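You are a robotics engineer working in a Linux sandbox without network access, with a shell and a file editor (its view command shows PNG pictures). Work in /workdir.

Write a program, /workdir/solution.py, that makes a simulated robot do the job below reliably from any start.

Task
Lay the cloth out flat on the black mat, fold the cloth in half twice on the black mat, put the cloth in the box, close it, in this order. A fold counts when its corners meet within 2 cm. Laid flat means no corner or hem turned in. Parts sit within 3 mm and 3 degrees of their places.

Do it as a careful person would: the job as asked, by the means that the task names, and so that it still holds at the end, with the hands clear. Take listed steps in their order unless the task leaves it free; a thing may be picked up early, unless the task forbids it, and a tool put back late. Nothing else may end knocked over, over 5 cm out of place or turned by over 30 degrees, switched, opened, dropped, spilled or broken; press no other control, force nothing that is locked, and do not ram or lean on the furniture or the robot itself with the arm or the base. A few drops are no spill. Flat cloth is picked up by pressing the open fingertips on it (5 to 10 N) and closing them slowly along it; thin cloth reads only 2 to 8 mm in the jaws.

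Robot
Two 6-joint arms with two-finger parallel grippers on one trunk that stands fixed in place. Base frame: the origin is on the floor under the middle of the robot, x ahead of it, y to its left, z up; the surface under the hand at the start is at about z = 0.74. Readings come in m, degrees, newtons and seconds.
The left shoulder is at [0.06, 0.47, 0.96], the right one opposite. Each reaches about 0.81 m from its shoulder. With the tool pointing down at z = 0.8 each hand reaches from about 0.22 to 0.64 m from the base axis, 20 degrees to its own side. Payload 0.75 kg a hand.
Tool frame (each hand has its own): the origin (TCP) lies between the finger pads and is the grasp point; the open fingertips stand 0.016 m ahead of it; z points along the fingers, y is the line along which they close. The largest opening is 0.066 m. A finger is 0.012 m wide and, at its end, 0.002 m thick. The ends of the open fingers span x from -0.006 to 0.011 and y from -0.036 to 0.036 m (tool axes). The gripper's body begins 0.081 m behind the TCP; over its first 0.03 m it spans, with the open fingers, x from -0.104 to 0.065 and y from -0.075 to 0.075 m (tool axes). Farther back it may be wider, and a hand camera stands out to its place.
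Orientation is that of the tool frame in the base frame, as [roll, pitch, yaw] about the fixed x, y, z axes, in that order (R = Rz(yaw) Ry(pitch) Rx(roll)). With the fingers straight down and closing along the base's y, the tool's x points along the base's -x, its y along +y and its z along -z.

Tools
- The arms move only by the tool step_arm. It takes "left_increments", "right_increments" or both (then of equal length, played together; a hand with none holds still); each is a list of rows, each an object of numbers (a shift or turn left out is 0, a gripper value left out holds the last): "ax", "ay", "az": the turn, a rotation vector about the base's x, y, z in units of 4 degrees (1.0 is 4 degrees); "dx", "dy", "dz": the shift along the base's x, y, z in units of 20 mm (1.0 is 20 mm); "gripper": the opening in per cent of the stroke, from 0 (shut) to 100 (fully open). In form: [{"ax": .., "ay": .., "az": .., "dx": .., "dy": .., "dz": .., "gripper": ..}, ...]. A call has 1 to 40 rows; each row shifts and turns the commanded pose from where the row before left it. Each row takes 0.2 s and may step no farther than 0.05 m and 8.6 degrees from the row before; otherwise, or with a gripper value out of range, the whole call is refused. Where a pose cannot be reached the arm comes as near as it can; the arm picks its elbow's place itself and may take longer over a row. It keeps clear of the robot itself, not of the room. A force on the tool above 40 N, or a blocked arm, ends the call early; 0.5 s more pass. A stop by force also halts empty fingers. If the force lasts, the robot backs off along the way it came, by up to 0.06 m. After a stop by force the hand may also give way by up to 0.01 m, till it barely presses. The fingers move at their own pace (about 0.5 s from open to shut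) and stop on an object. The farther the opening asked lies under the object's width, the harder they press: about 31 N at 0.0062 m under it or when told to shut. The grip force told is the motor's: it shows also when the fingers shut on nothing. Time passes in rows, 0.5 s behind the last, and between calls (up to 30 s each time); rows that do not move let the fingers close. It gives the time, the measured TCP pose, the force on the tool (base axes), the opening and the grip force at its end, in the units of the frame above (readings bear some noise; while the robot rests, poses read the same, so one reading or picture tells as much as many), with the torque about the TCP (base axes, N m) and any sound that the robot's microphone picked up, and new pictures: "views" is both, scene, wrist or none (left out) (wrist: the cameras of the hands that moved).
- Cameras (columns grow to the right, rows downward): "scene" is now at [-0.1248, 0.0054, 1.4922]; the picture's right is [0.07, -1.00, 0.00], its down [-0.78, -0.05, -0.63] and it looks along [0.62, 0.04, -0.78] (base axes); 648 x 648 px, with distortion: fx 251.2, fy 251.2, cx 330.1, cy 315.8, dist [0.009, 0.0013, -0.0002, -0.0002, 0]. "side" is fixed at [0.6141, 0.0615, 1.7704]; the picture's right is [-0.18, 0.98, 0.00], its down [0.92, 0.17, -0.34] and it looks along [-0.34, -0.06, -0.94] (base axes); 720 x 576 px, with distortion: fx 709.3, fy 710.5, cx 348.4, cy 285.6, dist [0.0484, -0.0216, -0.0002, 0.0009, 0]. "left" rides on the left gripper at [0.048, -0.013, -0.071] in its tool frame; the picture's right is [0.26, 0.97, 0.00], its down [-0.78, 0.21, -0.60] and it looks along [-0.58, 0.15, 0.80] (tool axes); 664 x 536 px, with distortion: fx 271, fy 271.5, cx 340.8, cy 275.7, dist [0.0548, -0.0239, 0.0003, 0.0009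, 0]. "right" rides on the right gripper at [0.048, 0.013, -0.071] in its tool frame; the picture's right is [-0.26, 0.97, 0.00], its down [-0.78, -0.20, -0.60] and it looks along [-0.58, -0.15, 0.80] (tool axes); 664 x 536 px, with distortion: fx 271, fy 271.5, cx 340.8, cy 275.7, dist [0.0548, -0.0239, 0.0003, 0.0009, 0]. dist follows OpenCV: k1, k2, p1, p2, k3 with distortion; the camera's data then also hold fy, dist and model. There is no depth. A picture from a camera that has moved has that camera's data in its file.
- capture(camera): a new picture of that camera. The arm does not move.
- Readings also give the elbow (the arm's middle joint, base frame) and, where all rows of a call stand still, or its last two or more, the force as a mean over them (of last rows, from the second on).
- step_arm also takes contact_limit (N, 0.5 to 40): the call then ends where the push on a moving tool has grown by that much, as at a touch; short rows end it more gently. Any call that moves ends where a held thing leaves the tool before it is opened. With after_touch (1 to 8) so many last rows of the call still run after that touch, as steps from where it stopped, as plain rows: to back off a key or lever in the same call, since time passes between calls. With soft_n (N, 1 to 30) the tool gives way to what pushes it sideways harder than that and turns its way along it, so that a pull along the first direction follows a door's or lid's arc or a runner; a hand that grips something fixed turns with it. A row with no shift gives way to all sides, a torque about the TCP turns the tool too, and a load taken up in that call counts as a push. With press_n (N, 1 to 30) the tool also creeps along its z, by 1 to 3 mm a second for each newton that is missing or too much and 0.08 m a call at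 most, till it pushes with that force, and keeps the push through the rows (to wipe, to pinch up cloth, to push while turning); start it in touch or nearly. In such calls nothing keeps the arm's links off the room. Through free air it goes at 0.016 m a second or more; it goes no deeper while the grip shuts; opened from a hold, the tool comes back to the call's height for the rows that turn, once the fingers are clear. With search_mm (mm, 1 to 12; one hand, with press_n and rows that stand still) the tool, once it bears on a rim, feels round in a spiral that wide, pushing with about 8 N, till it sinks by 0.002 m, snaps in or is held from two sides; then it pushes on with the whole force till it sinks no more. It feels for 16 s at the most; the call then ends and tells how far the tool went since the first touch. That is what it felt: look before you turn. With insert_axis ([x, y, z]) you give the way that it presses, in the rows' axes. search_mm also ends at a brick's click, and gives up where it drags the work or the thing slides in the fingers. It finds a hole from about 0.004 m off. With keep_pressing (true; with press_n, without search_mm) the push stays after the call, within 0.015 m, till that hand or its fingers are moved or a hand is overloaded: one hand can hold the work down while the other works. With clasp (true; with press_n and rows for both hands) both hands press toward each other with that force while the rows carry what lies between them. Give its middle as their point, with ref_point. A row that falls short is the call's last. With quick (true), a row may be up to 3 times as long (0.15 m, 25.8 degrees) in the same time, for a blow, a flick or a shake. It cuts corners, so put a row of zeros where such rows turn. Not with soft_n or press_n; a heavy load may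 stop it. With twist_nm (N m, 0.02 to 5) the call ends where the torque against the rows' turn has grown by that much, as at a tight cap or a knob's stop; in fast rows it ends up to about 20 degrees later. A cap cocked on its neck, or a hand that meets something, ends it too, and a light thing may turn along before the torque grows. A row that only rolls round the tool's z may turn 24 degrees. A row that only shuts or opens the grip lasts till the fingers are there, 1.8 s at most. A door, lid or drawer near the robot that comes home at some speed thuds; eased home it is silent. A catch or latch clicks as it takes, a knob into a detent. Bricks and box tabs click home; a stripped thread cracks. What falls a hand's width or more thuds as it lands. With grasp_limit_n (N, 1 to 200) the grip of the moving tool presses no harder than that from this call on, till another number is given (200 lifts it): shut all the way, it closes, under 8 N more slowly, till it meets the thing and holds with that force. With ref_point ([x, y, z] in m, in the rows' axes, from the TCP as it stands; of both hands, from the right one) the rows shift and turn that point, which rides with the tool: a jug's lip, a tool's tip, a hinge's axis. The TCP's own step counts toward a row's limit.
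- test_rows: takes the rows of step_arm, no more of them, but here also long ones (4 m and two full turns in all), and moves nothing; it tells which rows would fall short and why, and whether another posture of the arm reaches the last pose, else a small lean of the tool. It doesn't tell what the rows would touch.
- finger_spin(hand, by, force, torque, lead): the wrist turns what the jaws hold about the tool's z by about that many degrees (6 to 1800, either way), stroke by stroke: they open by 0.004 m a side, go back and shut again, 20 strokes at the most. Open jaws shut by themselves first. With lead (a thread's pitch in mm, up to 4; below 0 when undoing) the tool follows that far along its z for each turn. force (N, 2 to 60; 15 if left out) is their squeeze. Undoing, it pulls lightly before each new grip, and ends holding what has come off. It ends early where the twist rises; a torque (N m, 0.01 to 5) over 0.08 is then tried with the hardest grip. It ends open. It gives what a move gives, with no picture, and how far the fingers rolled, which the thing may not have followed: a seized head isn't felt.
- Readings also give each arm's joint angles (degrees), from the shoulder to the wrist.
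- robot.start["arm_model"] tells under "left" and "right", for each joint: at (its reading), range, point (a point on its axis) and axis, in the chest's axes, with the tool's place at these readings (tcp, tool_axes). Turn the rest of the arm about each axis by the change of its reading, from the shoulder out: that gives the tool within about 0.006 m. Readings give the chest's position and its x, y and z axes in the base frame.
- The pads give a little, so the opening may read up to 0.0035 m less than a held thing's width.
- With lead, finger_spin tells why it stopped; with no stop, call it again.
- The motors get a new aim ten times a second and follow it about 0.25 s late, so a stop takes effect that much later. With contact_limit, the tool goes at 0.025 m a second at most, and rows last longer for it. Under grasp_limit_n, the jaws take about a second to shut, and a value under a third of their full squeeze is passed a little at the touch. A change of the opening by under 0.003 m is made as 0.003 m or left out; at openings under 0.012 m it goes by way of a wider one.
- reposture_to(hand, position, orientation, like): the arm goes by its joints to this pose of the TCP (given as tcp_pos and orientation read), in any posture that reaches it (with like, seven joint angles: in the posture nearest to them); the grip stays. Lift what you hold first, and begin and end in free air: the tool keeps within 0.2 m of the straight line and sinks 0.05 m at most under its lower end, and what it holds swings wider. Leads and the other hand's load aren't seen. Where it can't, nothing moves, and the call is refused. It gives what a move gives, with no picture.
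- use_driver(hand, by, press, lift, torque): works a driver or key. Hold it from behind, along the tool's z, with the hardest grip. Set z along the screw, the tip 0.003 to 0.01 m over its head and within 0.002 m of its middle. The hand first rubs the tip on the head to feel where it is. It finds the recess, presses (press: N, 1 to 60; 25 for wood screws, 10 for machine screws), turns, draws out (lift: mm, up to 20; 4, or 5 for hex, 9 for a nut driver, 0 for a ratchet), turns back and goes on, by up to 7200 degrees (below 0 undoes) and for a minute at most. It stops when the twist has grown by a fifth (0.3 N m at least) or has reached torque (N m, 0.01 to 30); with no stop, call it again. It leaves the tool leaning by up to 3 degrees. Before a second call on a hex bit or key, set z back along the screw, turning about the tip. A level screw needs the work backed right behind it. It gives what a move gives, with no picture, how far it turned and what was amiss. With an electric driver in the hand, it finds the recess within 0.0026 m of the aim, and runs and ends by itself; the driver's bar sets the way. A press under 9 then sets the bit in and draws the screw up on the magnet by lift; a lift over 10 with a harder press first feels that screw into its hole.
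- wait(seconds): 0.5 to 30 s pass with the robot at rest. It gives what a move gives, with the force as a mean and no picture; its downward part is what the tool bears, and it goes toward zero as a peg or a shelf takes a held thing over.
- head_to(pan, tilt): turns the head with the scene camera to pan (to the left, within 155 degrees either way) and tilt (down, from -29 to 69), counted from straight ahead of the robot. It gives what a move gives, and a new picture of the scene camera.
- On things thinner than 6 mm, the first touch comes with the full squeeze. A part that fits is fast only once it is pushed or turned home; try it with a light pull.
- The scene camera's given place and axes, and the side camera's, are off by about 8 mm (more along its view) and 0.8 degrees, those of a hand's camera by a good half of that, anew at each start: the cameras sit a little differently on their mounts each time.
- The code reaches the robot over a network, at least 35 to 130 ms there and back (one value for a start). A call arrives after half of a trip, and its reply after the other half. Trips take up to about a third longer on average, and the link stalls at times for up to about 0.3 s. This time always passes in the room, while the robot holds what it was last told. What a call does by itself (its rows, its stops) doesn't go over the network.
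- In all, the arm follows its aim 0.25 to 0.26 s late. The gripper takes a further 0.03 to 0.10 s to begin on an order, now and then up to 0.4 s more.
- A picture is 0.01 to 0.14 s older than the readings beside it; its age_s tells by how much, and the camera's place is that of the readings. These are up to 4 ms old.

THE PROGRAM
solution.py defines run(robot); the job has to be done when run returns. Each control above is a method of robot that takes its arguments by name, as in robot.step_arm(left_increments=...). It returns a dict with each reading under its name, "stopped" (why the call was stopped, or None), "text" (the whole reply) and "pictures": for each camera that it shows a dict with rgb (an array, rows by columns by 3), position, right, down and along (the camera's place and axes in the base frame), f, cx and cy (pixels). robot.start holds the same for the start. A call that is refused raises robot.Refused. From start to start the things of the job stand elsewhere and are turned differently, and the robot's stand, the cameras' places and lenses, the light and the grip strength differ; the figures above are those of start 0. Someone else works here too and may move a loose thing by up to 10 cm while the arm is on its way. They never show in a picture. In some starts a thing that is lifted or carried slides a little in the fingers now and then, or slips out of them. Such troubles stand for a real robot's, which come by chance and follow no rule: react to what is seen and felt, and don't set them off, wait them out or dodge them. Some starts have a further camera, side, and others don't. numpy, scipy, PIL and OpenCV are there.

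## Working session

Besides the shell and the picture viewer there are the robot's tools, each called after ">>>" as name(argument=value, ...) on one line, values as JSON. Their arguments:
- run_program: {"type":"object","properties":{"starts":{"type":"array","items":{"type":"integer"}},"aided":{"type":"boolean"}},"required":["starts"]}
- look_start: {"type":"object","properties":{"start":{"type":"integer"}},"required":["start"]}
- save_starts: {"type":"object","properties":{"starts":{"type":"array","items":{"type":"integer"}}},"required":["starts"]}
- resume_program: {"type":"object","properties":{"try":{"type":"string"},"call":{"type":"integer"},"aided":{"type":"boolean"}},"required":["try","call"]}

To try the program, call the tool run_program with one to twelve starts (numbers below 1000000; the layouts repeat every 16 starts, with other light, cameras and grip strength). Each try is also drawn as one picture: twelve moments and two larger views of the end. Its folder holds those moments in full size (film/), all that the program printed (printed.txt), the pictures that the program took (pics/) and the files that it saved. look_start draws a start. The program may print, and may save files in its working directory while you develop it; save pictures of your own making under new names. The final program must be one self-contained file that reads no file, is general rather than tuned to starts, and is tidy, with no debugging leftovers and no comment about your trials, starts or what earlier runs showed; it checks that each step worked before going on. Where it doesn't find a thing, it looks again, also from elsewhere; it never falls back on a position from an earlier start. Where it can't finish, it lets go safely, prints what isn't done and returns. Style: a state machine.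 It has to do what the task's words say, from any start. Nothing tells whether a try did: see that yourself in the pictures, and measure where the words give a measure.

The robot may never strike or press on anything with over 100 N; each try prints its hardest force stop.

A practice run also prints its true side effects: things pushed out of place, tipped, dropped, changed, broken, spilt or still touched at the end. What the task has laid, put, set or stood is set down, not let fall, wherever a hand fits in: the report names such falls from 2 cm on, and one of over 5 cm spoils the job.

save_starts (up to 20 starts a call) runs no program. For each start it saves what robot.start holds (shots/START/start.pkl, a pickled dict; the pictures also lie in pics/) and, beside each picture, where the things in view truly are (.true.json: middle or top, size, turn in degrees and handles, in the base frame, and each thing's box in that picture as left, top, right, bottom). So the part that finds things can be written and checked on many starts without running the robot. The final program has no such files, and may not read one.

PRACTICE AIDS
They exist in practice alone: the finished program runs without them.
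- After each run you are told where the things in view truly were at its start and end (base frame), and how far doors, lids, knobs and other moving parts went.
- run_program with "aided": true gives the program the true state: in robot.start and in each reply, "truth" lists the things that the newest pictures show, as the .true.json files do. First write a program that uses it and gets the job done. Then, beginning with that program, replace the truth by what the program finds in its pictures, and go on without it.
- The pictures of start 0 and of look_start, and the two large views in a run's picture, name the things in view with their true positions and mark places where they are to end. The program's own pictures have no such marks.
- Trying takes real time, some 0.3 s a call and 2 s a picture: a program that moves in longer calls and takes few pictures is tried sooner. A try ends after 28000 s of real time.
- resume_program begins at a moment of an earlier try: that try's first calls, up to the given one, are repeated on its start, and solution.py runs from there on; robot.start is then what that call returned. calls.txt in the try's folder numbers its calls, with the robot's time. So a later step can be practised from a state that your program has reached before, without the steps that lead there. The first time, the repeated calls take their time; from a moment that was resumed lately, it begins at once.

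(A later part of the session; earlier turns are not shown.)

```bash
cd /workdir && cat src/c_rigid.py src/d_room.py
```

```text
# ---------------------------------------------------------------- box and lid in pictures

def mat_colour(view):
    """Median colour of the dark, grey pixels on the table."""
    xs, ys = np.meshgrid(np.linspace(0.26, 0.8, 50), np.linspace(-0.55, 0.55, 90))
    values, seen = sample(view, view.rgb, np.c_[xs.ravel(), ys.ravel(), np.full(xs.size, TABLE)])
    values = values[seen & (values.max(1) - values.min(1) < 0.3 * values.max(1))]
    if len(values) < 20:
        return np.full(3, 70.0)
    return np.median(values[values.sum(1) <= np.percentile(values.sum(1), 45)], axis=0)


def balanced(view):
    """The picture in units of the mat's colour."""
    if not hasattr(view, "relative"):
        view.relative = (view.rgb / np.maximum(mat_colour(view), 8.0)).astype(np.float32)
    return view.relative


def sample(view, image, points):
    """Values of the image at these points in space, and which of them are in plain view."""
    pixels = view.project(points)
    height, width = view.free.shape
    seen = ((np.asarray(points).reshape(-1, 3) - view.C) @ view.R[:, 2] > 0.02)
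    seen &= (pixels > 1).all(1) & (pixels < [width - 2, height - 2]).all(1)
    pixels = np.where(seen[:, None], pixels, 0.0)
    seen &= view.free[pixels[:, 1].astype(int), pixels[:, 0].astype(int)]
    planes = [image] if image.ndim == 2 else [image[..., k] for k in range(image.shape[2])]
    values = [ndimage.map_coordinates(plane, pixels.T[::-1], order=1, output=float) for plane in planes]
    return (values[0] if image.ndim == 2 else np.stack(values, 1)), seen


def score_image(view, kind):
    """Near 1 on the lid or the box, near 0 on the mat."""
    im = balanced(view)
    if kind == "lid":
        return np.clip((im[..., 2] - np.maximum(im[..., 0], 0.8 * im[..., 1]) - 0.15) / 1.0, 0, 1.6)
    return np.clip(im.min(2) - 0.8 * (im.max(2) - im.min(2)) - 0.6, 0, 2.0)


def block(kind, place, foot=TABLE):
    """Corners of the lid's plate or of the box."""
    heights = LID_PLATE if kind == "lid" else (0.0, BOX_HEIGHT)
    return np.array([at_height(c, foot + z) for z in heights for c in square(np.asarray(place), BOX_HALF)])


def trace(view, score, vertices, reach, pose=None):
    """Edge points near the outline of a block: (normalised point, first vertex, second vertex)."""
    C, R = view.C, view.R
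    if pose is not None:
        view.C, view.R = pose
    ring = ConvexHull(view.project(vertices)).vertices
    middle = view.project(vertices.mean(0))[0]
    found = [np.zeros((0, 4))]
    offsets = np.arange(-reach, reach + 0.01, 0.5)
    smooth = cv2.GaussianBlur(np.minimum(score, 1.0) if reach > 5 else score, (0, 0), 0.6 + reach / 30)
    for a, b in zip(ring, np.roll(ring, -1)):
        upright = norm(vertices[a] - vertices[b]) < 0.1
        in_shadow = max(a, b) < 4 and norm(vertices[4] - vertices[0]) > 0.02
        if upright or in_shadow:
            continue
        along = np.linspace(0.06, 0.94, 24)[:, None]
        points = vertices[a] + (vertices[b] - vertices[a]) * along
        _, seen = sample(view, smooth, points)
        pixels = view.project(points)
        normals = np.array([unit(across(t)) for t in np.gradient(pixels, axis=0)])
        normals *= np.sign(((pixels - middle) * normals).sum(1))[:, None]
        line = pixels[:, None] + normals[:, None] * offsets[None, :, None]
        at = [line[..., 1], line[..., 0]]
        drop = -np.gradient(ndimage.map_coordinates(smooth, at, order=1, mode="nearest"), axis=1)
        drop *= ndimage.map_coordinates(view.free.astype(np.uint8), at, order=0)
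        for i in np.flatnonzero(seen):
            k = int(drop[i].argmax())
            near = slice(max(0, k - 4), k + 5)
            if drop[i, near].sum() > 0.2 and 0 < k < len(offsets) - 1:
                weights = np.maximum(drop[i, near] - 0.3 * drop[i, k], 0)
                edge = pixels[i] + normals[i] * (weights @ offsets[near] / weights.sum())
                found.append(np.r_[view.normalised(edge)[0], a, b][None])
    view.C, view.R = C, R
    return np.vstack(found)


def misfit(pose, vertices, edge, f):
    """Distances in pixels from traced edge points to the block's edges."""
    c = (vertices - pose[0]) @ pose[1]
    lines = np.cross(c[edge[:, 2].astype(int)], c[edge[:, 3].astype(int)])
    return f * ((lines[:, :2] * edge[:, :2]).sum(1) + lines[:, 2]) / np.hypot(lines[:, 0], lines[:, 1])


def lock_on(view, kind, place):
    """Traces a block's outline although the camera's pose is only roughly known."""
    score, vertices = score_image(view, kind), block(kind, place)
    reaches = (48, 24, 10, 4) if view.q is not None else (4,)
    shift = np.zeros(6)

    def pose(x):
        return view.C + x[:3] / 1000, turn(x[3:]) @ view.R

    for reach in reaches:
        edge = trace(view, score, vertices, reach, pose(shift))
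        if len(edge) < 16:
            return edge[:0]
        spread = max(0.5, reach / 8)
        shift = least_squares(lambda x: np.r_[misfit(pose(x), vertices, edge, view.f) / spread, x[:3] / 30, x[3:] / 6],
                              shift, loss="cauchy").x
    return edge[np.abs(misfit(pose(shift), vertices, edge, view.f)) < 1.2]


def fit_place(views, kind, place, reaches, foot=TABLE):
    """The place (x, y, yaw) of the lid or box that fits calibrated views, and how much of its outline agrees."""
    place = np.array(place, float)
    scores = [score_image(view, kind) for view in views]
    scale = np.array([0.001, 0.001, 0.5])

    def errors(x):
        vertices = block(kind, place + x * scale, foot)
        return np.concatenate([misfit((v.C, v.R), vertices, e, v.f) for v, e in zip(views, edges)])

    for reach in reaches:
        edges = [trace(v, s, block(kind, place, foot), reach) for v, s in zip(views, scores)]
        if sum(map(len, edges)) < 16:
            return place, 0
        step = least_squares(lambda x: np.r_[errors(x) / max(0.5, reach / 6), x / 50], np.zeros(3), loss="cauchy").x
        good = int((np.abs(errors(step)) < 1.5).sum())
        place = place + step * scale
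    return place, good


def fit_height(views, kind, place, foot):
    """By how much the lid or box at this place stands higher than on `foot`."""
    edges = [trace(view, score_image(view, kind), block(kind, place, foot), 6) for view in views]

    def errors(x):
        vertices = block(kind, place + x[:3] * [0.001, 0.001, 0.5], foot + x[3] / 1000)
        return np.concatenate([misfit((v.C, v.R), vertices, e, v.f) for v, e in zip(views, edges)] + [x / 50])

    return least_squares(errors, np.zeros(4), loss="soft_l1").x[3] / 1000


def search_block(view, kind, foot=TABLE):
    """Rough place of the lid or the box anywhere on the table, or None."""
    cell = 0.006
    xs, ys = np.meshgrid(np.arange(0.06, 0.96, cell), np.arange(-0.78, 0.78, cell), indexing="ij")
    height = foot + (LID_PLATE[1] if kind == "lid" else BOX_HEIGHT / 2)
    values, seen = sample(view, np.minimum(score_image(view, kind), 1.0), np.c_[xs.ravel(), ys.ravel(), np.full(xs.size, height)])
    top = (values * seen).reshape(xs.shape).astype(np.float32)
    grid = np.stack(np.meshgrid(*[np.arange(-36, 37) * cell] * 2, indexing="ij"), -1)
    allowed = (xs > 0.24) & (xs < 0.78) & (np.abs(ys) < 0.58)
    best = (0.0, None)
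    for yaw in np.arange(0, 90, 5.0):
        u, v = grid @ direction(yaw), grid @ across(direction(yaw))
        means = [cv2.filter2D(top, -1, (k / k.sum()).astype(np.float32)) for k in
                 [(np.abs(u) < 0.104) & (np.abs(v) < 0.104)] +
                 [(np.abs(a - 0.135) < 0.02) & (np.abs(b) < 0.108) for a, b in ((u, v), (-u, v), (v, u), (-v, u))]]
        around = np.sort(means[1:], axis=0)
        contrast = (means[0] - 0.2 * around[3] - 0.5 * around[2] - 0.15 * (around[1] + around[0])) * allowed
        k = np.unravel_index(contrast.argmax(), contrast.shape)
        if contrast[k] > best[0]:
            best = (contrast[k], np.array([xs[k], ys[k], yaw]))
    return best[1] if best[0] > 0.3 else None


def handle_heading(views, place, foot=TABLE):
    """Heading of the lid's handle: its top is lighter than what lies close around it."""
    lengthwise = np.r_[-0.026:-0.0139:7j, 0.014:0.026:7j]
    contrasts = []
    for yaw in (place[2], place[2] + 90.0):
        u, v = direction(yaw), across(direction(yaw))
        total = 0.0
        for view in views:
            light = np.log(view.rgb.mean(2) + 4.0)
            lines = [sample(view, light, [at_height(place[:2] + a * u + b * v, foot + LID_HEIGHT) for a in lengthwise])
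                     for b in (-0.013, -0.004, 0.004, 0.013)]
            seen = np.all([line[1] for line in lines], axis=0)
            total += ((lines[1][0] + lines[2][0] - lines[0][0] - lines[3][0]) * seen).sum()
        contrasts.append(total)
    return place[2] + 90.0 * int(np.argmax(contrasts))


def calibrate(rig, sightings, places):
    """Fits the arms' and cameras' errors, and the places of box and lid, to their outlines.

    sightings are (kind, view); returns the places and, for each sighting, whether it agrees.
    """
    joint, mount, base = [1.2, 0.7, 0.7, 2.0, 2.0, 2.0], [4, 4, 7, 0.5, 0.5, 0.5], [7, 5, 3]
    spread = np.r_[joint, mount, base, joint, mount, base, [8, 8, 12, 0.9, 0.9, 0.9], [60, 60, 15] * 2]

    def apply(x):
        x = x * spread
        rig.arms["left"].correct(x[:15])
        rig.arms["right"].correct(x[15:30])
        rig.scene_error = x[30:36]
        return {kind: places[kind] + y * [0.001, 0.001, 1] for kind, y in (("lid", x[36:39]), ("box", x[39:]))}

    def errors(x):
        blocks = {kind: block(kind, place) for kind, place in apply(x).items()}
        return [misfit(rig.pose_of(view), blocks[kind], edge, view.f) for (kind, view), edge in zip(sightings, edges)]

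    def solve(x, scale):
        def softened(x):
            misfits = np.concatenate(errors(x)) / scale
            return np.r_[np.sign(misfits) * np.sqrt(np.log1p(misfits ** 2)), x]

        return least_squares(softened, x, max_nfev=12).x

    x = np.zeros(len(spread))
    for scales in ((15.0, 5.0), (8.0, 2.0)):
        found = apply(x)
        edges = [lock_on(rig.place_view(view), kind, found[kind])[::2]
                 if view.name in ("scene", NEAREST_HAND[kind]) else np.zeros((0, 4)) for kind, view in sightings]
        for scale in scales:
            x = solve(x, scale)
    for reach, scale in ((16, 2.0), (7, 1.0), (4, 0.8)):
        found = apply(x)
        edges = [trace(rig.place_view(view), score_image(view, kind), block(kind, found[kind]), min(reach, 16 if view.q is not None else 4))
                 for kind, view in sightings]
        x = solve(x, scale)
    agrees = [int((np.abs(e) < 1.0).sum()) >= max(14, 0.6 * len(e)) for e in errors(x)]
    found = apply(x)
    rig.take(rig.reply)
    return found, agrees


# ---------------------------------------------------------------- room for the hands

def hand_outline():
    """Points on the gripper's rail, motor, camera and wrist, in the tool frame."""
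    parts = (((-0.030, 0.028), np.linspace(-0.076, 0.076, 9), (-0.066, -0.105)),
             (np.linspace(-0.108, -0.03, 5), (-0.026, 0.026), (-0.092, -0.14)),
             ((0.035, 0.064), (-0.026, 0.0, 0.026), (-0.060,)),
             ((-0.035, 0.035), (-0.035, 0.035), (-0.16, -0.22)))
    return np.array([(x, y, z) for xs, ys, zs in parts for x in xs for y in ys for z in zs])


class Room:
    """What stands round the cloth, and hand poses that keep clear of it."""
    HAND = hand_outline()
    FIXTURES = (((-0.33, 0.0, 0.0), (0.5, 2.0), 0.835),      # the robot's own stand
                ((1.32, 0.0, 0.0), (0.5, 2.0), 2.0),         # the wall behind the table
                ((0.5, 1.10, 0.0), (2.0, 0.5), 2.0),         # the wall at its left
                ((0.85, 0.55, 0.0), (0.21, 0.22), 0.89))     # what is stored in their corner

    def __init__(self, rig):
        self.rig = rig
        self.places = {}
        self.gap = 0.034          # kept between the arms

    def obstacles(self, without=()):
        """Blocks (place, half sizes, top), without "box", "lid" or the box's "inside"."""
        solids = list(self.FIXTURES)
        if "box" in self.places and "inside" in without:
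            box = self.places["box"]
            solids += [(np.r_[box[:2] + direction(yaw) * (BOX_HALF + 0.006), yaw], (0.01, BOX_HALF), TABLE + BOX_HEIGHT) for yaw in box[2] + 90.0 * np.arange(4)]
        elif "box" in self.places and "box" not in without:
            solids.append((self.places["box"], (BOX_HALF, BOX_HALF), TABLE + BOX_HEIGHT))
        if "lid" in self.places and "lid" not in without:
            solids.append((self.places["lid"], (BOX_HALF, BOX_HALF), TABLE + LID_PLATE[1]))
            solids.append((self.places["lid"], (0.03, 0.009), TABLE + LID_HEIGHT))
        return solids

    def gaps(self, points, without=()):
        """Distance of each point from the nearest obstacle; below zero inside it."""
        gaps = []
        for place, half, top in self.obstacles(without):
            u = direction(place[2])
            d = points[:, :2] - np.asarray(place[:2])
            out = np.c_[np.abs(d @ u) - half[0], np.abs(d @ across(u)) - half[1], points[:, 2] - top]
            gaps.append(np.linalg.norm(np.maximum(out, 0), axis=1) + np.minimum(out.max(1), 0))
        return np.min(gaps, axis=0)

    def floor_gaps(self, points, without=()):
        """The same for points (x, y) on the mat."""
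        points = np.asarray(points, float).reshape(-1, 2)
        return self.gaps(np.c_[points, np.full(len(points), TABLE - 1.0)], without)

    def clearance(self, p, R, opening=0.0, without=()):
        body = p + self.HAND @ R.T
        fingers = p + np.vstack([finger_points(opening, 1), finger_points(opening, -1)]) @ R.T
        return min(self.gaps(np.vstack([body, fingers]), without).min(), body[:, 2].min() - TABLE)

    def grips(self, side, point, closing, opening, leeway=0, height=TABLE, without=()):
        """Ways to set both fingertips down round this point, the easiest first.

        They close along the heading `closing`, give or take `leeway` degrees.
        """
        arm, found = self.rig.arms[side], []
        ahead = self.natural(side, point, None)
        for off in range(-leeway, leeway + 1, 15):
            for flip in (0.0, 180.0):
                line = ahead + wrap(closing + off + flip - ahead)
                for lean in range(-42, 43, 6):
                    tip = at_height(point, height + 0.007 * abs(math.sin(math.radians(lean))))
                    pose = with_tip(tip, hand_axes(line, lean))
                    if min(arm.margin(*raised(pose, rise)) for rise in (0.0, 0.06)) > 2.5 and self.clearance(*pose, opening, without) > 0.006:
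                        found.append(Grip(side, pose, line, opening, abs(lean) + 0.6 * abs(off) + abs(line - ahead) / 15))
        return sorted(found, key=lambda grip: grip.cost)

    def together(self, lefts, rights, gap):
        """The easiest two of these grips that leave room for each other, or None."""
        if not (lefts and rights):
            return None
        lefts, rights = lefts[:40], rights[:40]
        spaces = self.rig.spaces([grip.pose for grip in lefts], [grip.pose for grip in rights])
        costs = np.where(spaces > gap, np.hypot.outer([grip.cost for grip in lefts], [grip.cost for grip in rights]), np.inf)
        a, b = np.unravel_index(costs.argmin(), costs.shape)
        return [lefts[a], rights[b]] if np.isfinite(costs[a, b]) else None

    def strain(self, poses, rolls, without=()):
        """By how many degrees and millimetres these poses come too near to each limit."""
        arms, broken = self.rig.arms, []
        for side, pose in poses.items():
            broken += arms[side].strain(*pose, rolls[side]) + [1000 * (0.009 - self.clearance(*pose, without=without))]
        left, right = ([poses.get(side, (arms[side].p, arms[side].R))] for side in SIDES)
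        return np.maximum(broken + [1000 * (self.gap - self.rig.spaces(left, right)[0, 0])], 0.0)

    def bend(self, wanted, last, without=()):
        """Poses with the fingertips where they are wanted, turned no more than reach and room demand."""
        def poses(x):
            return {side: with_tip(tip_of(wanted[side]), turn(w) @ last[side][1]) for side, w in zip(wanted, x.reshape(-1, 3))}

        def errors(x):
            trial = poses(x)
            turns = [turn_vector(trial[side][1] @ wanted[side][1].T) for side in wanted]
            return np.r_[np.ravel(turns), 0.7 * x, 20.0 * self.strain(trial, rolls, without)]

        rolls = {side: self.rig.arms[side].joints_for(*last[side])[5] for side in wanted}
        x = np.ravel([turn_vector(wanted[side][1] @ last[side][1].T) for side in wanted])
        if np.abs(x).max() > 15.0 or self.strain(wanted, rolls, without).any():
            x = least_squares(errors, np.zeros(len(x)), x_scale=10.0, ftol=1e-3, max_nfev=25).x
        if self.strain(poses(x), rolls, without).max() > 3.0:
            raise Trouble("the hands have no room or reach")
        return poses(x)

    def above(self, poses):
        """Free poses a hand's width over these."""
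        return self.bend({side: raised(pose, 0.105) for side, pose in poses.items()}, poses)

    def natural(self, side, point, closing):
        """Of the two headings along a closing line, the one that turns the wrist less."""
        ahead = heading(np.asarray(point)[:2] - self.rig.arms[side].shoulder[:2]) + 90.0
        return ahead if closing is None else ahead + wrap(closing - ahead, 180.0)


def lean_of(pose):
    return math.degrees(math.acos(min(1.0, -pose[1][2, 2])))


def raised(pose, height):
    return pose[0] + UP * height, pose[1]


def moved(pose, shift):
    return pose[0] + at_height(shift, 0.0), pose[1]


def tip_of(pose):
    return pose[0] + pose[1] @ [0.002, 0.0, TIP]


def with_tip(tip, R):
    return tip - R @ [0.002, 0.0, TIP], R


class Grip:
    """Where and how one hand sets its open fingers down."""

    def __init__(self, side, pose, closing, opening, cost):
        self.side, self.pose, self.closing, self.opening, self.cost = side, pose, closing, opening, cost

    def rolled(self, deg):
        """The same grip with one fingertip a little lower than the other."""
        R = turn(unit(np.cross(self.pose[1][:, 1], UP)) * deg) @ self.pose[1]
        return Grip(self.side, with_tip(tip_of(self.pose), R), self.closing, self.opening, self.cost)
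```

```bash
cd /workdir && cat src/e_sight.py
```

```text
# ---------------------------------------------------------------- the cloth in pictures

def yellowness(view):
    """Above zero on the cloth, below zero elsewhere."""
    if not hasattr(view, "yellow"):
        red, green, blue = cv2.GaussianBlur(balanced(view), (0, 0), 0.7).transpose(2, 0, 1)
        strength = red - blue - 0.25 * red - 0.28
        hue = 8.0 * (green - blue - 0.6 * (red - blue))
        view.yellow = np.clip(np.minimum(strength, hue), -0.5, 0.5)
    return view.yellow


class Outline:
    """The cloth's outline on the mat: what every view that sees a spot takes for cloth."""
    CELL = 0.002
    ORIGIN = np.array([0.14, -0.64])
    SHAPE = (360, 630)

    def __init__(self, views, height=0.002):
        cells = np.indices(self.SHAPE).reshape(2, -1).T
        points = np.c_[self.ORIGIN + cells * self.CELL, np.full(len(cells), TABLE + height)]
        score = np.full(len(cells), np.inf)
        for view in views:
            values, seen = sample(view, yellowness(view), points)
            score = np.where(seen, np.minimum(score, values), score)
        self.views = views
        self.seen = np.isfinite(score).reshape(self.SHAPE)
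        mask = ndimage.binary_closing(self.seen & (score.reshape(self.SHAPE) > 0), iterations=1)
        labels, count = ndimage.label(mask)
        self.mask = ndimage.binary_fill_holes(labels == 1 + np.argmax(np.bincount(labels.ravel(), minlength=2)[1:]))
        self.area = float(self.mask.sum()) * self.CELL ** 2
        self.points = self.ORIGIN + np.argwhere(self.mask) * self.CELL
        self.middle = self.points.mean(0) if self.area else None
        self.rim = self.trace_rim() if self.area else None

    def cells(self, points):
        return tuple(np.clip(np.round((points - self.ORIGIN) / self.CELL).astype(int), 0, np.array(self.SHAPE) - 1).T)

    def seen_at(self, points):
        return self.seen[self.cells(points)]

    def covers(self, points):
        return self.mask[self.cells(points)]

    def nearest(self, point):
        return self.rim[np.linalg.norm(self.rim - point, axis=1).argmin()]

    def doubled(self):
        """Whether the cloth seems to lie folded in half, across or on a diagonal."""
        return 0.43 < self.area / CLOTH ** 2 < 0.55 and self.area > 0.88 * ConvexHull(self.rim).volume

    def bluntness(self, corner, outward):
        """By how much the outline falls short of this corner; a flat end, as a turned-in tip leaves it, counts for more."""
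        short = norm(self.nearest(corner) - corner)
        ends = [self.rim[np.argmax(self.rim @ direction(heading(outward) + angle))] for angle in (-24.0, 24.0)]
        return max(short, 1.1 * math.sqrt(short * min(0.03, norm(ends[0] - ends[1]))))

    def trace_rim(self):
        """The outline as points one cell apart, counter-clockwise."""
        rim = max(cv2.findContours(self.mask.astype(np.uint8), cv2.RETR_EXTERNAL, cv2.CHAIN_APPROX_NONE)[0], key=len)
        rim = ndimage.gaussian_filter1d(self.ORIGIN + rim[:, 0, ::-1] * self.CELL, 1.0, axis=0, mode="wrap")
        closed = np.vstack([rim, rim[:1]])
        way = np.r_[0, np.cumsum(np.linalg.norm(np.diff(closed, axis=0), axis=1))]
        steps = np.arange(0, max(way[-1], self.CELL), self.CELL)
        rim = np.c_[np.interp(steps, way, closed[:, 0]), np.interp(steps, way, closed[:, 1])]
        return rim if (rim[:, 0] * np.roll(rim[:, 1], -1) - rim[:, 1] * np.roll(rim[:, 0], -1)).sum() > 0 else rim[::-1]

    def angles(self, span):
        """The inner angle at each rim point between the points `span` before and behind it."""
        k = round(span / self.CELL)
        ahead, back = np.roll(self.rim, -k, axis=0) - self.rim, np.roll(self.rim, k, axis=0) - self.rim
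        start = np.degrees(np.arctan2(ahead[:, 1], ahead[:, 0]))
        angle = (np.degrees(np.arctan2(back[:, 1], back[:, 0])) - start) % 360
        return angle, start + angle / 2

    def tips(self):
        """Places where the outline sticks out, each with how little it looks like a free corner."""
        (fine, _), (middle, inward), (wide, _) = self.angles(0.010), self.angles(0.026), self.angles(0.046)
        sharp = 0.6 * fine + 0.4 * middle
        found = []
        for i in np.flatnonzero((sharp == ndimage.minimum_filter1d(sharp, 25, mode="wrap")) & (middle < 150)):
            bow = 0.0
            for way in (1, -1):
                side = self.rim[(i + way * np.arange(2, 24)) % len(self.rim)]
                bow += np.abs((side - side[0]) @ across(unit(side[-1] - side[0]))).max()
            doubt = abs(middle[i] - 88) / 25 + abs(wide[i] - 85) / 30 + max(0.0, fine[i] - 105) / 15 + bow / 0.008
            found.append(Tip(self.rim[i], -direction(inward[i]), wide[i], doubt))
        return sorted(found, key=lambda tip: tip.doubt)

    def corners(self):
        """Where the lines of the four edges meet: near left, near right, far right, far left."""
        corners = cv2.boxPoints(cv2.minAreaRect(self.points.astype(np.float32))).astype(float)
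        for reach in (0.03, 0.012, 0.006):
            lines = []
            for a, b in zip(corners, np.roll(corners, -1, axis=0)):
                u = unit(b - a)
                share = (self.rim - a) @ u / max(norm(b - a), 1e-6)
                edge = self.rim[(np.abs(share - 0.5) < 0.35) & (np.abs((self.rim - a) @ across(u)) < reach)]
                line = cv2.fitLine(edge.astype(np.float32), cv2.DIST_HUBER, 0.002, 1e-4, 1e-4).ravel() if len(edge) > 5 else np.r_[u, a]
                lines.append(line.astype(float) if abs(line[:2] @ u) > 0.9 else np.r_[u, a])
            corners = np.array([a[2:] + a[:2] * np.linalg.lstsq(np.c_[a[:2], -b[:2]], b[2:] - a[2:], rcond=None)[0][0]
                                for a, b in zip(np.roll(lines, 1, axis=0), lines)])
        if across(corners[1] - corners[0]) @ (corners[2] - corners[1]) < 0:
            corners = corners[::-1]
        return np.roll(corners, -int(np.argmin((corners + np.roll(corners, -1, axis=0))[:, 0])), axis=0)


class Square:
    """An outline measured as a four-sided shape."""

    def __init__(self, outline):
        self.corners = corners = outline.corners()
        self.middle = corners.mean(0)
        self.sides = np.linalg.norm(np.roll(corners, -1, axis=0) - corners, axis=1)         # near, right, far, left
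        self.outward = np.array([unit(unit(c - a) + unit(c - b)) for a, c, b in zip(np.roll(corners, 1, axis=0), corners, np.roll(corners, -1, axis=0))])
        self.skew = abs(norm(corners[0] - corners[2]) - norm(corners[1] - corners[3]))
        self.share = outline.area / CLOTH ** 2
        self.blunt = np.array([outline.bluntness(corner, out) for corner, out in zip(corners, self.outward)])
        ring = corners.astype(np.float32)
        inner = outline.rim[np.linalg.norm(outline.rim[:, None] - corners, axis=2).min(1) > 0.05]
        self.ragged = max((abs(cv2.pointPolygonTest(ring, tuple(map(float, point)), True)) for point in inner[::2]), default=1.0)
        log('SQUARE', (self.sides * 1000).round(), 'skew %.0f share %.3f ragged %.0f' % (self.skew * 1000, self.share, self.ragged * 1000), 'blunt', (self.blunt * 1000).round())  #dev

    def lies_open(self):
        """Whether no more is amiss than the tips of the corners."""
        return self.share > 0.925 and self.sides.min() > 0.292 and self.ragged < 0.016 and self.blunt.max() < 0.038

    def unevenness(self):
        """Up to 1 for a cloth that lies flat, with no corner or hem turned in."""
        return max((1.005 - self.share) / 0.035, (CLOTH - self.sides.min()) / 0.013, self.skew / 0.025,
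                   self.ragged / 0.012, self.blunt.max() / 0.015)

    def strip_error(self):
        """By how much the corners miss each other if this is the cloth folded once, its hems near."""
        if not 0.45 < self.share < 0.56 or self.sides[0] < 0.29:
            return math.inf
        return math.hypot(max(0.0, self.sides[0] - CLOTH), 2 * max(0.0, self.sides[1::2].max() - CLOTH / 2 - 0.003))

    def packet_error(self):
        """The same for the cloth folded twice."""
        if not 0.21 < self.share < 0.31:
            return math.inf
        return 2 * math.hypot(*(max(0.0, self.sides[k::2].max() - CLOTH / 2 - 0.002) for k in (0, 1)))


class Tip:
    """A place where the outline sticks out."""

    def __init__(self, point, outward, angle, doubt):
        self.point, self.outward, self.angle, self.doubt = point, outward, angle, doubt


# ---------------------------------------------------------------- looking round

class Eyes:
    """Takes the cameras to where they see a thing, and keeps the room's places up to date."""
    HEAD = (0.0, 45.0)

    def __init__(self, rig, room):
        self.rig, self.room = rig, room
        self.excess = {}          # how much higher than expected box and lid seemed when they were last found

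    def viewpoint(self, side, target, distance, roll=0.0, least=0, beyond=-1.0):
        """The most upright free pose that shows the target from at least `beyond` to the hand's own side."""
        arm = self.rig.arms[side]
        for lean in (*range(least, 70, 4), *range(least - 4, -30, -4)):
            pose = self.rig.viewpoint(side, target, distance, lean, roll)
            free = arm.margin(*pose) > 2.0 and norm((pose[0] - arm.shoulder)[:2]) > 0.2 and self.room.clearance(*pose) > 0.02
            if free and pose[0][1] * SIGN[side] > beyond:
                return pose
        return None

    def views_from(self, poses):
        poses = {side: pose for side, pose in poses.items() if pose}
        if poses:
            self.rig.swing(poses, rest=2)
        return [self.rig.look(side) for side in poses]

    def turn_head(self, pan, tilt):
        self.rig.take(self.rig.robot.head_to(pan=pan, tilt=tilt))

    def lookouts(self):
        """Views of the whole table: from the head first, then from elsewhere."""
        self.rig.park(opening=0.0)
        yield self.rig.look("scene")
        for pan in (25.0, -25.0):
            self.turn_head(pan, self.HEAD[1] + 8.0)
            view = self.rig.look("scene")
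            self.turn_head(*self.HEAD)
            yield view
        for y in (0.35, 0.12):
            yield from self.views_from({side: self.viewpoint(side, at_height((0.48, y * SIGN[side]), TABLE), 0.45, beyond=0.12) for side in SIDES})

    def search(self, kind, foot=TABLE):
        """Rough place of the lid or the box."""
        for view in self.lookouts():
            place = search_block(view, kind, foot)
            if place is not None:
                place, agreeing = fit_place([view], kind, place, (8, 4) if view.q is None else (30, 12, 5), foot)
                if agreeing:
                    return place
        raise Trouble("the %s is nowhere to be seen" % kind)

    def survey(self):
        """Finds box and lid, and calibrates arms and cameras on their outlines."""
        rig = self.rig
        self.turn_head(*self.HEAD)
        for _ in range(3):
            places = {kind: self.search(kind) for kind in NEAREST_HAND}
            targets = {side: at_height(places[kind], TABLE + 0.02) for kind, side in NEAREST_HAND.items()}
            kinds = {side: kind for kind, side in NEAREST_HAND.items()}
            scene = rig.look("scene")
            sightings = [(kind, scene) for kind in places]
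            for distance, lean, roll in ((0.42, 35, 0), (0.34, 20, 65), (0.30, -8, 40), (0.36, 5, -20), (0.33, 20, -70), (0.27, 10, 0)):
                poses = {side: self.viewpoint(side, targets[side], distance, roll * SIGN[side], lean) for side in SIDES}
                sightings += [(kinds[view.name], view) for view in self.views_from(poses)]
            for side in SIDES:
                rig.park()
                for distance, roll in ((0.36, 0), (0.32, 50), (0.32, -50)):
                    pose = self.viewpoint(side, targets[OTHER[side]], distance, roll)
                    sightings += [(kinds[OTHER[side]], view) for view in self.views_from({side: pose})]
            rig.park()
            places, agrees = calibrate(rig, sightings, places)
            log('SURVEY', places, np.array(agrees) * 1)  #dev
            own = [[agree for (kind, view), agree in zip(sightings, agrees) if view.name == side and kind == kinds[side]] for side in SIDES]
            if all(agrees[:2]) and all(len(flags) >= 4 and sum(flags) >= len(flags) - 1 for flags in own):
                self.room.places = places
                return
        raise Trouble("the cameras do not agree on box and lid")

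    def find(self, kind, side, foot=TABLE):
        """Place of the lid (with its handle's heading) or the box, as this hand's camera sees it."""
        place = self.room.places[kind]
        for attempt in range(6):
            if attempt in (2, 4):
                place = self.search(kind, foot)
            self.rig.park([OTHER[side]])
            views = []
            for distance, roll in ((0.33, 40.0), (0.30, -30.0)):
                views += self.views_from({side: self.viewpoint(side, at_height(place, foot + 0.02), distance, roll + 7.0 * attempt)})
            if not views:
                continue
            place, agreeing = fit_place(views, kind, place, (16, 7, 4), foot)
            log('FIND', kind, side, place, agreeing)  #dev
            if agreeing >= 38 * len(views):
                if kind == "lid":
                    place[2] = handle_heading(views, place, foot)
                self.room.places[kind] = place
                self.excess[kind] = fit_height(views, kind, place, foot)
                log('  HEIGHT', kind, round(1000 * self.excess[kind], 1))  #dev
                return place
            guesses = [guess for guess in [place] + [search_block(view, kind, foot) for view in views] if guess is not None]
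            place = max((fit_place(views, kind, guess, (40, 16, 7, 4), foot) for guess in guesses), key=lambda fit: fit[1])[0]
        raise Trouble("the %s cannot be made out" % kind)

    def watch(self, view):
        """Notices in a view of the head where box or lid have been moved."""
        for kind, place in self.room.places.items():
            if view.q is None and fit_place([view], kind, place, (4,))[1] < 25:
                found = search_block(view, kind)
                log('WATCH', kind, place, found)  #dev
                if found is not None:
                    found, agreeing = fit_place([view], kind, found, (8, 4))
                    self.room.places[kind] = found if agreeing >= 20 else place

    def glance(self):
        """Takes the hands out of the way and brings the places of box and lid up to date."""
        self.watch(next(self.lookouts()))

    def lid_on_box(self):
        """Whether the head sees the lid on top of the box, seated or not."""
        view, box = next(self.lookouts()), self.room.places["box"]
        place = search_block(view, "lid", TABLE + SEAT)
        if place is None or norm(place[:2] - box[:2]) > 0.09:
            return False
        self.room.places["lid"] = fit_place([view], "lid", place, (8, 4), TABLE + SEAT)[0]
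        return True

    def contents(self):
        """The spots (x, y) of the box's floor that cloth covers, how much cloth shows at or beyond its rim (square metres), and its outline."""
        box, cell = self.room.places["box"], 0.003
        self.rig.park(["right"])
        views = []
        for roll in (40.0, -40.0):
            views += self.views_from({"left": self.viewpoint("left", at_height(box, TABLE + 0.03), 0.42, roll)})
        if not views:
            raise Trouble("the box cannot be looked into")
        grid = np.mgrid[-0.2:0.2:cell, -0.2:0.2:cell].reshape(2, -1).T
        points, radius = box[:2] + grid @ rot_z(box[2])[:2, :2].T, np.abs(grid).max(1)

        def shown(z):
            samples = [sample(view, yellowness(view), np.c_[points, np.full(len(points), z)]) for view in views]
            return np.any([seen & (values > 0.05) for values, seen in samples], axis=0)

        JOB.box_shot(views)  #dev
        over_rim = cell ** 2 * (shown(TABLE + BOX_HEIGHT) & (radius > BOX_HALF - 0.007)).sum()
        return points[shown(TABLE + 0.008) & (radius < BOX_HALF)], over_rim, Outline(views, 0.006)

    def cloth(self, height=0.002):
        """The cloth's outline, from two to four views of the hands' cameras."""
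        for view in self.lookouts():
            rough = Outline([view], 0.01)
            if rough.area > 0.004:
                self.watch(view)
                break
        else:
            raise Trouble("the cloth is nowhere to be seen")
        low, high = rough.points.min(0), rough.points.max(0)
        middle, reach = (low + high) / 2, max(0.04, (high[0] - low[0]) / 2 - 0.07)
        views = []
        for ahead in (-reach - 0.02, reach - 0.02):
            poses = {}
            for side in SIDES:
                target = at_height(middle + [ahead, 0.03 * SIGN[side]], TABLE)
                roll = 0.8 * heading(target - self.rig.arms[side].shoulder)
                poses[side] = self.viewpoint(side, target, 0.42, roll, beyond=middle[1] * SIGN[side] + 0.11)
            views += self.views_from(poses)
        outline = Outline(views, height)
        if (outline.seen_at(rough.points)).mean() < 0.99:
            outline = Outline(views + [view], height)
        if outline.area < 0.003:
            raise Trouble("the cloth cannot be made out")
        JOB.record(outline)  #dev
        return outline
```

```bash
cd /workdir && cat src/f_hands.py src/g_spread.py src/z_run.py
```

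```text
# ---------------------------------------------------------------- handling cloth

class Hands:
    """Pinches, carries, stretches and lays cloth."""
    PRESS = 11.0              # newtons on the mat during a pinch
    TILT = 2.5                # degrees by which the finger that irons is raised over the one that holds
    WIDE = STROKE - 0.002
    HELD = 0.0009             # least opening with cloth in the jaws

    def __init__(self, rig, room):
        self.rig, self.room, self.arms = rig, room, rig.arms

    def pose(self, side):
        return self.arms[side].p.copy(), self.arms[side].R.copy()

    def tip(self, side):
        return tip_of(self.pose(side))

    def holds(self, side):
        return self.HELD < self.arms[side].opening < 0.02

    def span(self):
        return norm(self.tip("left") - self.tip("right"))

    def touch_down(self, poses, force=PRESS):
        """Sets the fingertips on what lies under them, in steps that all lead downwards, and presses."""
        for height in (0.017, 0.009):
            if any(self.arms[side].p[2] > pose[0][2] + height - 0.004 for side, pose in poses.items()):
                self.rig.go({side: raised(pose, height) for side, pose in poses.items()}, step=0.012)
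        falling = dict(poses)
        for height in (0.001, -0.003, -0.007, -0.011):
            self.rig.go({side: raised(pose, height) for side, pose in falling.items()}, step=0.005, contact=True)
            falling = {side: pose for side, pose in falling.items() if self.arms[side].p[2] < pose[0][2] + height + 0.0025}
            if not falling:
                break
        self.press(poses, force)

    def press(self, sides, force=PRESS):
        """Presses the fingertips down where they are."""
        for _ in range(4):
            heights = {side: self.arms[side].p[2] for side in sides}
            for side in sides:
                self.arms[side].goal = self.arms[side].q.copy()
            self.rig.play({side: [(self.arms[side].goal, None, force)] * 2 for side in sides}, contact=True)
            if max(heights[side] - self.arms[side].p[2] for side in sides) < 0.0012:
                break

    def rub(self, paths, force=PRESS):
        """Follows paths of (pose, opening) pressed on the mat; what the hands lag is added to their aim."""
        extra = {side: UP * (self.arms[side].p[2] - path[0][0][0][2]) for side, path in paths.items()}
        length = len(next(iter(paths.values())))
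        for first in range(1, length + 4, 4):
            parts = {side: path[first:first + 4] or path[-1:] * 2 for side, path in paths.items()}
            rows = {side: [(self.arms[side].joints_for(p + extra[side], R), opening, force) for (p, R), opening in part]
                    for side, part in parts.items()}
            for _ in range(4):
                if self.rig.play(rows, contact=True):
                    break
                rows = {side: part[-1:] * 2 for side, part in rows.items()}
            for side, part in parts.items():
                lag = extra[side][:2] + (part[-1][0][0] - self.arms[side].p)[:2]
                extra[side][:2] = lag * min(1.0, 0.02 / max(norm(lag), 1e-9))

    def approach(self, grips):
        """Brings the open fingers over their places; hands close together come in from outside."""
        poses = {grip.side: grip.pose for grip in grips}
        outward = {side: np.zeros(2) for side in poses}
        if len(grips) == 2 and norm(grips[0].pose[0] - grips[1].pose[0]) < 0.27:
            outward = {side: unit(pose[0] - self.arms[side].shoulder)[:2] * -0.05 for side, pose in poses.items()}
        high = self.room.bend({side: raised(moved(pose, outward[side]), 0.12) for side, pose in poses.items()}, poses)
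        self.rig.swing(high, {grip.side: grip.opening for grip in grips}, rest=0)
        self.rig.go({side: raised(pose, 0.05) for side, pose in poses.items()})

    def shut(self, sides, force=PRESS):
        """Shuts the fingers slowly, pressed down with this force, and goes on where cloth that shifts in the jaws has stopped the robot."""
        for _ in range(3):
            steps = {side: self.arms[side].opening * np.array([0.8, 0.55, 0.3, 0.0]) for side in sides}
            if self.rig.play({side: [(self.arms[side].goal, opening * (opening > 0.012), force) for opening in steps[side]]
                              for side in sides}, contact=True):
                break

    def gather(self, grips, lift):
        """From over their places, shuts the fingers on the cloth and lifts it."""
        poses = {grip.side: grip.pose for grip in grips}
        self.touch_down(poses)
        log('  LANDED', {k: ((self.arms[k].p - p[0]) * 1000).round(1) for k, p in poses.items()})  #dev
        self.shut(poses)
        self.keep_going({side: [raised(pose, lift)] for side, pose in poses.items()}, step=0.01)
        log('  PINCH', {g.side: (self.arms[g.side].opening, round(lean_of(g.pose))) for g in grips})  #dev

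    def pinch(self, grips, lift=0.014, tries=1):
        """Takes the cloth with these grips; a hand that misses tries again, resting more on one finger. True if every hand holds."""
        for attempt, roll in enumerate((0.0, 1.5, -3.0)[:tries]):
            if attempt:
                grips = [grip.rolled(roll) for grip in grips]
                self.rig.swing({grip.side: raised(grip.pose, 0.028) for grip in grips}, {grip.side: grip.opening for grip in grips}, rest=3)
            self.gather(grips, lift)
            grips = [grip for grip in grips if not self.holds(grip.side)]
            if not grips:
                return True
        return False

    def drag(self, poses, shifts, force, openings=(None, None)):
        """Draws the pressed fingertips along."""
        count = max(4, math.ceil(max(map(norm, shifts.values())) / 0.006))
        self.rub({side: [(moved(poses[side], shift * t), openings[0] and openings[0] + (openings[1] - openings[0]) * t)
                         for t in np.linspace(0, 1, count + 1)] for side, shift in shifts.items()}, force)

    def shove(self, shifts, force):
        """Draws the pressed fingertips along until they have truly gone this far."""
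        starts = {side: self.pose(side) for side in shifts}
        aims = {side: np.zeros(2) for side in shifts}
        for _ in range(20):
            lacks = {side: shift - (self.arms[side].p - starts[side][0])[:2] for side, shift in shifts.items()}
            lacks = {side: lack for side, lack in lacks.items() if lack @ unit(shifts[side]) > 0.0012}
            if not lacks:
                break
            for side, lack in lacks.items():
                aims[side] = aims[side] + lack * min(1.0, 0.007 / norm(lack))
            self.rig.play({side: [(self.arms[side].joints_for(*moved(starts[side], aims[side])), None, force)] for side in lacks}, contact=True)

    def iron(self, corners, tug=0.0):
        """Flattens corners = {side: (point, outward)}: one finger holds the cloth down there while the other slides out over the tip."""
        options = [self.room.grips(side, point + out * self.WIDE / 2, heading(out), self.WIDE, leeway=15) for side, (point, out) in corners.items()]
        both = len(options) == 2 and self.room.together(*options, 0.075)
        for grips in [both] if both else [found[:1] for found in options if found]:
            outs = {grip.side: direction(grip.closing) * np.sign(direction(grip.closing) @ corners[grip.side][1]) for grip in grips}
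            shifts = {side: out * (self.WIDE - 0.012) / 2 for side, out in outs.items()}
            poses = {grip.side: with_tip(tip_of(moved(grip.pose, -shifts[grip.side])),
                                         turn(at_height(across(outs[grip.side]), 0.0) * -self.TILT) @ grip.pose[1]) for grip in grips}
            self.rig.park([side for side in SIDES if side not in poses])
            self.approach([Grip(side, pose, None, 0.012, 0.0) for side, pose in poses.items()])
            self.touch_down(poses, 9.0)
            goals = {side: self.arms[side].p[:2] + shifts[side] + outs[side] * tug for side in poses}
            self.drag(poses, shifts, 9.0, (0.012, self.WIDE))
            lacks = {side: (goals[side] - self.arms[side].p[:2]) @ outs[side] for side in poses}
            log('  IRON', {g.side: (round(g.closing), round(lean_of(g.pose)), round(1000 * lacks[g.side], 1)) for g in grips})  #dev
            self.shove({side: outs[side] * lack for side, lack in lacks.items() if lack > 0.001}, 9.0)
            self.lift_off(list(poses))

    def remaining(self, routes):
        """What is left of these routes from where the hands are."""
        offs = np.sum([[norm(p - self.arms[side].p) + 0.003 * norm(turn_vector(R @ self.arms[side].R.T)) for p, R in route]
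                       for side, route in routes.items()], axis=0)
        return {side: route[min(int(offs.argmin()) + 1, len(route) - 1):] for side, route in routes.items()}

    def keep_going(self, routes, **options):
        """Follows the routes, and takes them up again where a stop was only cloth shifting."""
        for _ in range(5):
            if self.rig.follow(routes, **options) or not self.rig.slipped():
                break
            routes = self.remaining(routes)

    def plan(self, ways, step=0.022, without=(), start=None):
        """Poses along ways = {side: [(fingertips, heading of the closing line, tilt if any)]}, leaned as little as may be."""
        last = start or {side: self.arms[side].pose_at(self.arms[side].goal) for side in ways}
        before, routes = dict(last), {side: [] for side in ways}
        for leg in zip(*ways.values()):
            after = {side: with_tip(np.asarray(tip, float), turn(sum(tilt, np.zeros(3))) @ hand_axes(closing)) for side, (tip, closing, *tilt) in zip(ways, leg)}
            moves = {side: (tip_of(after[side]) - tip_of(before[side]), turn_vector(after[side][1] @ before[side][1].T)) for side in ways}
            count = math.ceil(max(max(norm(d) / step, norm(w) / 6.0, 1.0) for d, w in moves.values()))
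            for t in np.arange(1, count + 1) / count:
                last = self.room.bend({side: with_tip(tip_of(before[side]) + d * t, turn(w * t) @ before[side][1])
                                       for side, (d, w) in moves.items()}, last, without)
                for side in ways:
                    routes[side].append(last[side])
            before = after
        return routes

    def carry(self, ways, step=0.022, without=(), **options):
        """Goes along these ways; where the robot finds its arms too close, they lean farther apart for the rest."""
        routes, usual = self.plan(ways, step, without), self.room.gap
        try:
            while True:
                try:
                    return self.keep_going(routes, step=0.04, twist=7.5, **options)
                except Trouble:
                    if "other arm" not in self.rig.stopped or self.room.gap > usual + 0.025:
                        raise
                self.room.gap += 0.01
                routes = self.plan({side: [(tip_of(pose), heading(pose[1][:, 1])) for pose in route]
                                    for side, route in self.remaining(routes).items()}, step, without)
        finally:
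            self.room.gap = usual

    def closing(self, side):
        return heading(self.arms[side].R[:, 1])

    def stretch(self, limit):
        """Moves the hands apart until the cloth holds them back; returns their distance."""
        poses = {side: self.arms[side].pose_at(self.arms[side].goal) for side in SIDES}
        along = unit(poses["left"][0] - poses["right"][0])
        lags, pulled = [], 0.0
        while self.span() < limit and pulled < 0.3 and all(map(self.holds, SIDES)):
            pulled += 0.016
            self.rig.go({side: (p + along * SIGN[side] * pulled / 2, R) for side, (p, R) in poses.items()}, contact=True)
            lags.append(pulled - self.span())
            if self.rig.stopped or lags[-1] - min(lags) > 0.008:
                break
        return self.span()

    def set_down(self, sides):
        """Lowers the hands until what they hold rests on something."""
        drop = min(self.tip(side)[2] for side in sides) - TABLE - 0.012
        poses = {side: self.pose(side) for side in sides}
        if drop > 0.0:
            low = self.room.bend({side: raised(pose, -drop) for side, pose in poses.items()}, poses, without=("box", "lid"))
            for _ in range(2):
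                if self.rig.go(low, step=0.01, contact=True, contact_limit=22):
                    break

    def open(self, sides, opening):
        self.rig.play({side: [(self.arms[side].goal, opening * t, 0.0) for t in (0.3, 0.6, 1, 1)] for side in sides})

    def let_go(self, sides, opening=0.04):
        self.open(sides, opening)
        self.lift_off(sides)

    def lift_off(self, sides):
        poses = {side: self.pose(side) for side in sides}
        high = self.room.above(poses)
        self.keep_going({side: [raised(pose, 0.03), high[side]] for side, pose in poses.items()}, step=0.02, rest=0)

# ---------------------------------------------------------------- spreading

class Spreader:
    """Takes the cloth by two corners, lets it hang between the hands and lays it down trailing."""
    LANE = -0.005                 # y of the laid cloth's middle
    NEAR, FAR = 0.275, 0.56       # x of the hands at the end of a lay towards or away from the robot
    DEEP, SHALLOW = (0.018, 0.050), (0.008, 0.042)      # a bite: how far in from the tip, and how wide
    INNER = (0.050, 0.040)        # both fingers rest on the cloth and take its top layer alone

    def __init__(self, rig, room, eyes, hands):
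        self.rig, self.room, self.eyes, self.hands = rig, room, eyes, hands
        self.held = []            # where the corners that were held last have been laid
        self.missed = False
        self.chance = np.random.default_rng(0)

    def corner_grips(self, side, tip, bite):
        """One finger comes down beyond the tip and draws the cloth against the other."""
        return self.room.grips(side, tip.point - tip.outward * bite[0], heading(tip.outward), bite[1], leeway=30)

    def choose(self, outline):
        """The tips to take, by hand, and the grips for them; corners that hung free are the safest."""
        tips = outline.tips()[:8]
        wide = outline.area > 0.6 * CLOTH ** 2
        doubts = [tip.doubt + self.chance.normal(0.0, 0.2) + (2.0 if wide else 3.5) * any(norm(tip.point - p) < 0.07 for p in self.held) for tip in tips]
        bite = self.SHALLOW if wide and not self.missed else self.DEEP
        layered = outline.doubled() and not self.missed
        grips = [{side: self.corner_grips(side, tip, self.INNER if layered and tip.angle > 70.0 else bite) for side in SIDES} for tip in tips]
        log('  DOUBLED', layered, [round(tip.angle) for tip in tips])  #dev
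        pairs = []
        for a, left in enumerate(tips):
            for b, right in enumerate(tips):
                gap = norm(left.point - right.point)
                if gap > 0.08 and (left.point - right.point)[1] > -0.3 * gap:
                    short = 50 * max(0.0, 0.29 - gap) if wide else 10 * max(0.0, 0.24 - gap)
                    pairs.append((doubts[a] + doubts[b] + 60 * max(0.0, gap - 0.33) + short, a, b))
        pairs.sort()
        for cost, a, b in pairs:
            both = self.room.together(grips[a]["left"], grips[b]["right"], 0.04)
            if both and cost < pairs[0][0] + 4.0:
                return {"left": tips[a], "right": tips[b]}, both
        single = [(doubt + options[side][0].cost / 30 - 8.0 * SIGN[side] * (tip.point - outline.middle)[1], k, side)
                  for k, (tip, doubt, options) in enumerate(zip(tips, doubts, grips)) for side in SIDES if options[side]]
        if not single:
            raise Trouble("the cloth is out of reach")
        _, k, side = min(single)
        return {side: tips[k]}, grips[k][side][:1]

    def step(self, outline):
        """One go at opening the cloth further."""
        tips, grips = self.choose(outline)
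        JOB.chosen(tips, grips)  #dev
        if len(grips) == 1:
            self.rig.park([OTHER[grips[0].side]])
        self.hands.approach(grips)
        self.missed = not self.hands.pinch(grips, lift=0.02)
        if self.missed:
            self.hands.let_go(list(tips))
        elif len(grips) == 1:
            self.draw_out(grips[0].side)
        else:
            line = tips["left"].point - tips["right"].point
            self.lay(tips, 1.0 if (outline.middle - tips["left"].point) @ across(line) > 0 else -1.0)

    def draw_out(self, side):
        """Draws one held corner to the near side of its own hand."""
        hands = self.hands
        end = np.array([0.30, self.LANE + 0.16 * SIGN[side]])
        height = max(0.86, hands.tip(side)[2])
        way = (at_height(hands.tip(side), height), at_height(end, height - 0.06), at_height(end, 0.755))
        hands.carry({side: [(point, hands.closing(side)) for point in way]})
        hands.let_go([side])
        self.held = []

    def lay(self, tips, way):
        """Lays the cloth with the hands going away from the robot (way 1) or towards it (way -1)."""
        hands = self.hands
        outward = {side: direction(SIGN[side] * (90.0 - 45.0 * way)) for side in SIDES}
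        first = {side: hands.closing(side) for side in SIDES}
        twist = {side: wrap(heading(outward[side]) - heading(tips[side].outward)) for side in SIDES}
        closing = {side: first[side] + twist[side] for side in SIDES}
        span = max(min(hands.span(), 0.17), hands.span() - 0.03)
        start, end = 0.42 - 0.05 * way, self.FAR if way > 0 else self.NEAR
        line, middle = hands.tip("left") - hands.tip("right"), (hands.tip("left") + hands.tip("right")) / 2
        ways = {side: [(at_height(hands.tip(side), 0.84), first[side])] for side in SIDES}
        for t in np.linspace(0.25, 1.0, 4):
            point = at_height(middle[:2] + t * (np.array([start, self.LANE]) - middle[:2]), 0.84 + 0.23 * t)
            half = direction(heading(line) + t * wrap(90.0 - heading(line))) * span / 2
            for side in SIDES:
                ways[side].append((point + at_height(half, 0.0) * SIGN[side], first[side] + twist[side] * t))
        hands.carry(ways)
        span = hands.stretch(0.40)
        JOB.hung(span)  #dev
        span = min(span - 0.010, 0.38)
        way_down = ((0.32, 1.07), (0.29, 1.0), (0.13, 0.83), (0.04, 0.775), (0.0, 0.752))
        hands.carry({side: [((end - way * back, self.LANE + SIGN[side] * span / 2, z), closing[side]) for back, z in way_down] for side in SIDES})
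        self.held = [hands.tip(side)[:2] for side in SIDES]
        hands.let_go(SIDES)

    def smooth(self, square, corners):
        """Irons these corners of the cloth that lies open, two on a diagonal at a time."""
        for diagonal in ((0, 2), (3, 1)):
            self.hands.iron({side: (square.corners[k] - square.outward[k] * np.clip(2 * square.blunt[k] + 0.018, 0.058, 0.09), square.outward[k])
                             for side, k in zip(SIDES, diagonal) if k in corners}, tug=0.002)

    def turn_over(self, outline, square):
        """Lays the open cloth on its other face, so that a tip that was tucked under it comes to lie on top."""
        hands = self.hands
        way, corners = min((1.0, (0, 1)), (-1.0, (3, 2)), key=lambda choice: square.blunt[list(choice[1])].max() - 0.002 * choice[0])
        tips = {side: Tip(outline.nearest(square.corners[k]), square.outward[k], 90.0, 0.0) for side, k in zip(SIDES, corners)}
        grips = self.room.together(*[self.corner_grips(side, tips[side], self.DEEP if self.missed else self.SHALLOW) for side in SIDES], 0.04)
        if not grips:
            return self.step(outline)
        JOB.chosen(tips, grips); log('  FLIP', way)  #dev
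        hands.approach(grips)
        self.missed = not hands.pinch(grips, lift=0.02, tries=3)
        if self.missed:
            return hands.let_go(SIDES)
        first, span = {side: hands.closing(side) for side in SIDES}, hands.span() - 0.02
        twist = {side: wrap(SIGN[side] * (90.0 - 45.0 * way) + 180.0 - heading(tips[side].outward)) for side in SIDES}
        hands.carry({side: [(at_height(hands.tip(side), 0.84), first[side]),
                            ((0.42 - 0.06 * way, self.LANE + SIGN[side] * span / 2, 1.08), first[side] + twist[side] / 2)] for side in SIDES})
        span = min(hands.stretch(0.40) - 0.010, 0.38)
        JOB.hung(span)  #dev
        end = 0.585 if way > 0 else self.NEAR
        way_down = ((0.355, 1.075, 0.5), (0.345, 1.045, 0.5), (0.255, 1.005, 0.6), (0.11, 0.83, 1.0), (0.04, 0.775, 1.0), (0.0, 0.752, 1.0))
        hands.carry({side: [((end - way * back, self.LANE + SIGN[side] * span / 2, z), first[side] + twist[side] * share)
                            for back, z, share in way_down] for side in SIDES})
        self.held = [hands.tip(side)[:2] for side in SIDES]
        hands.let_go(SIDES)


def run(robot):
    Job(robot).run()
```

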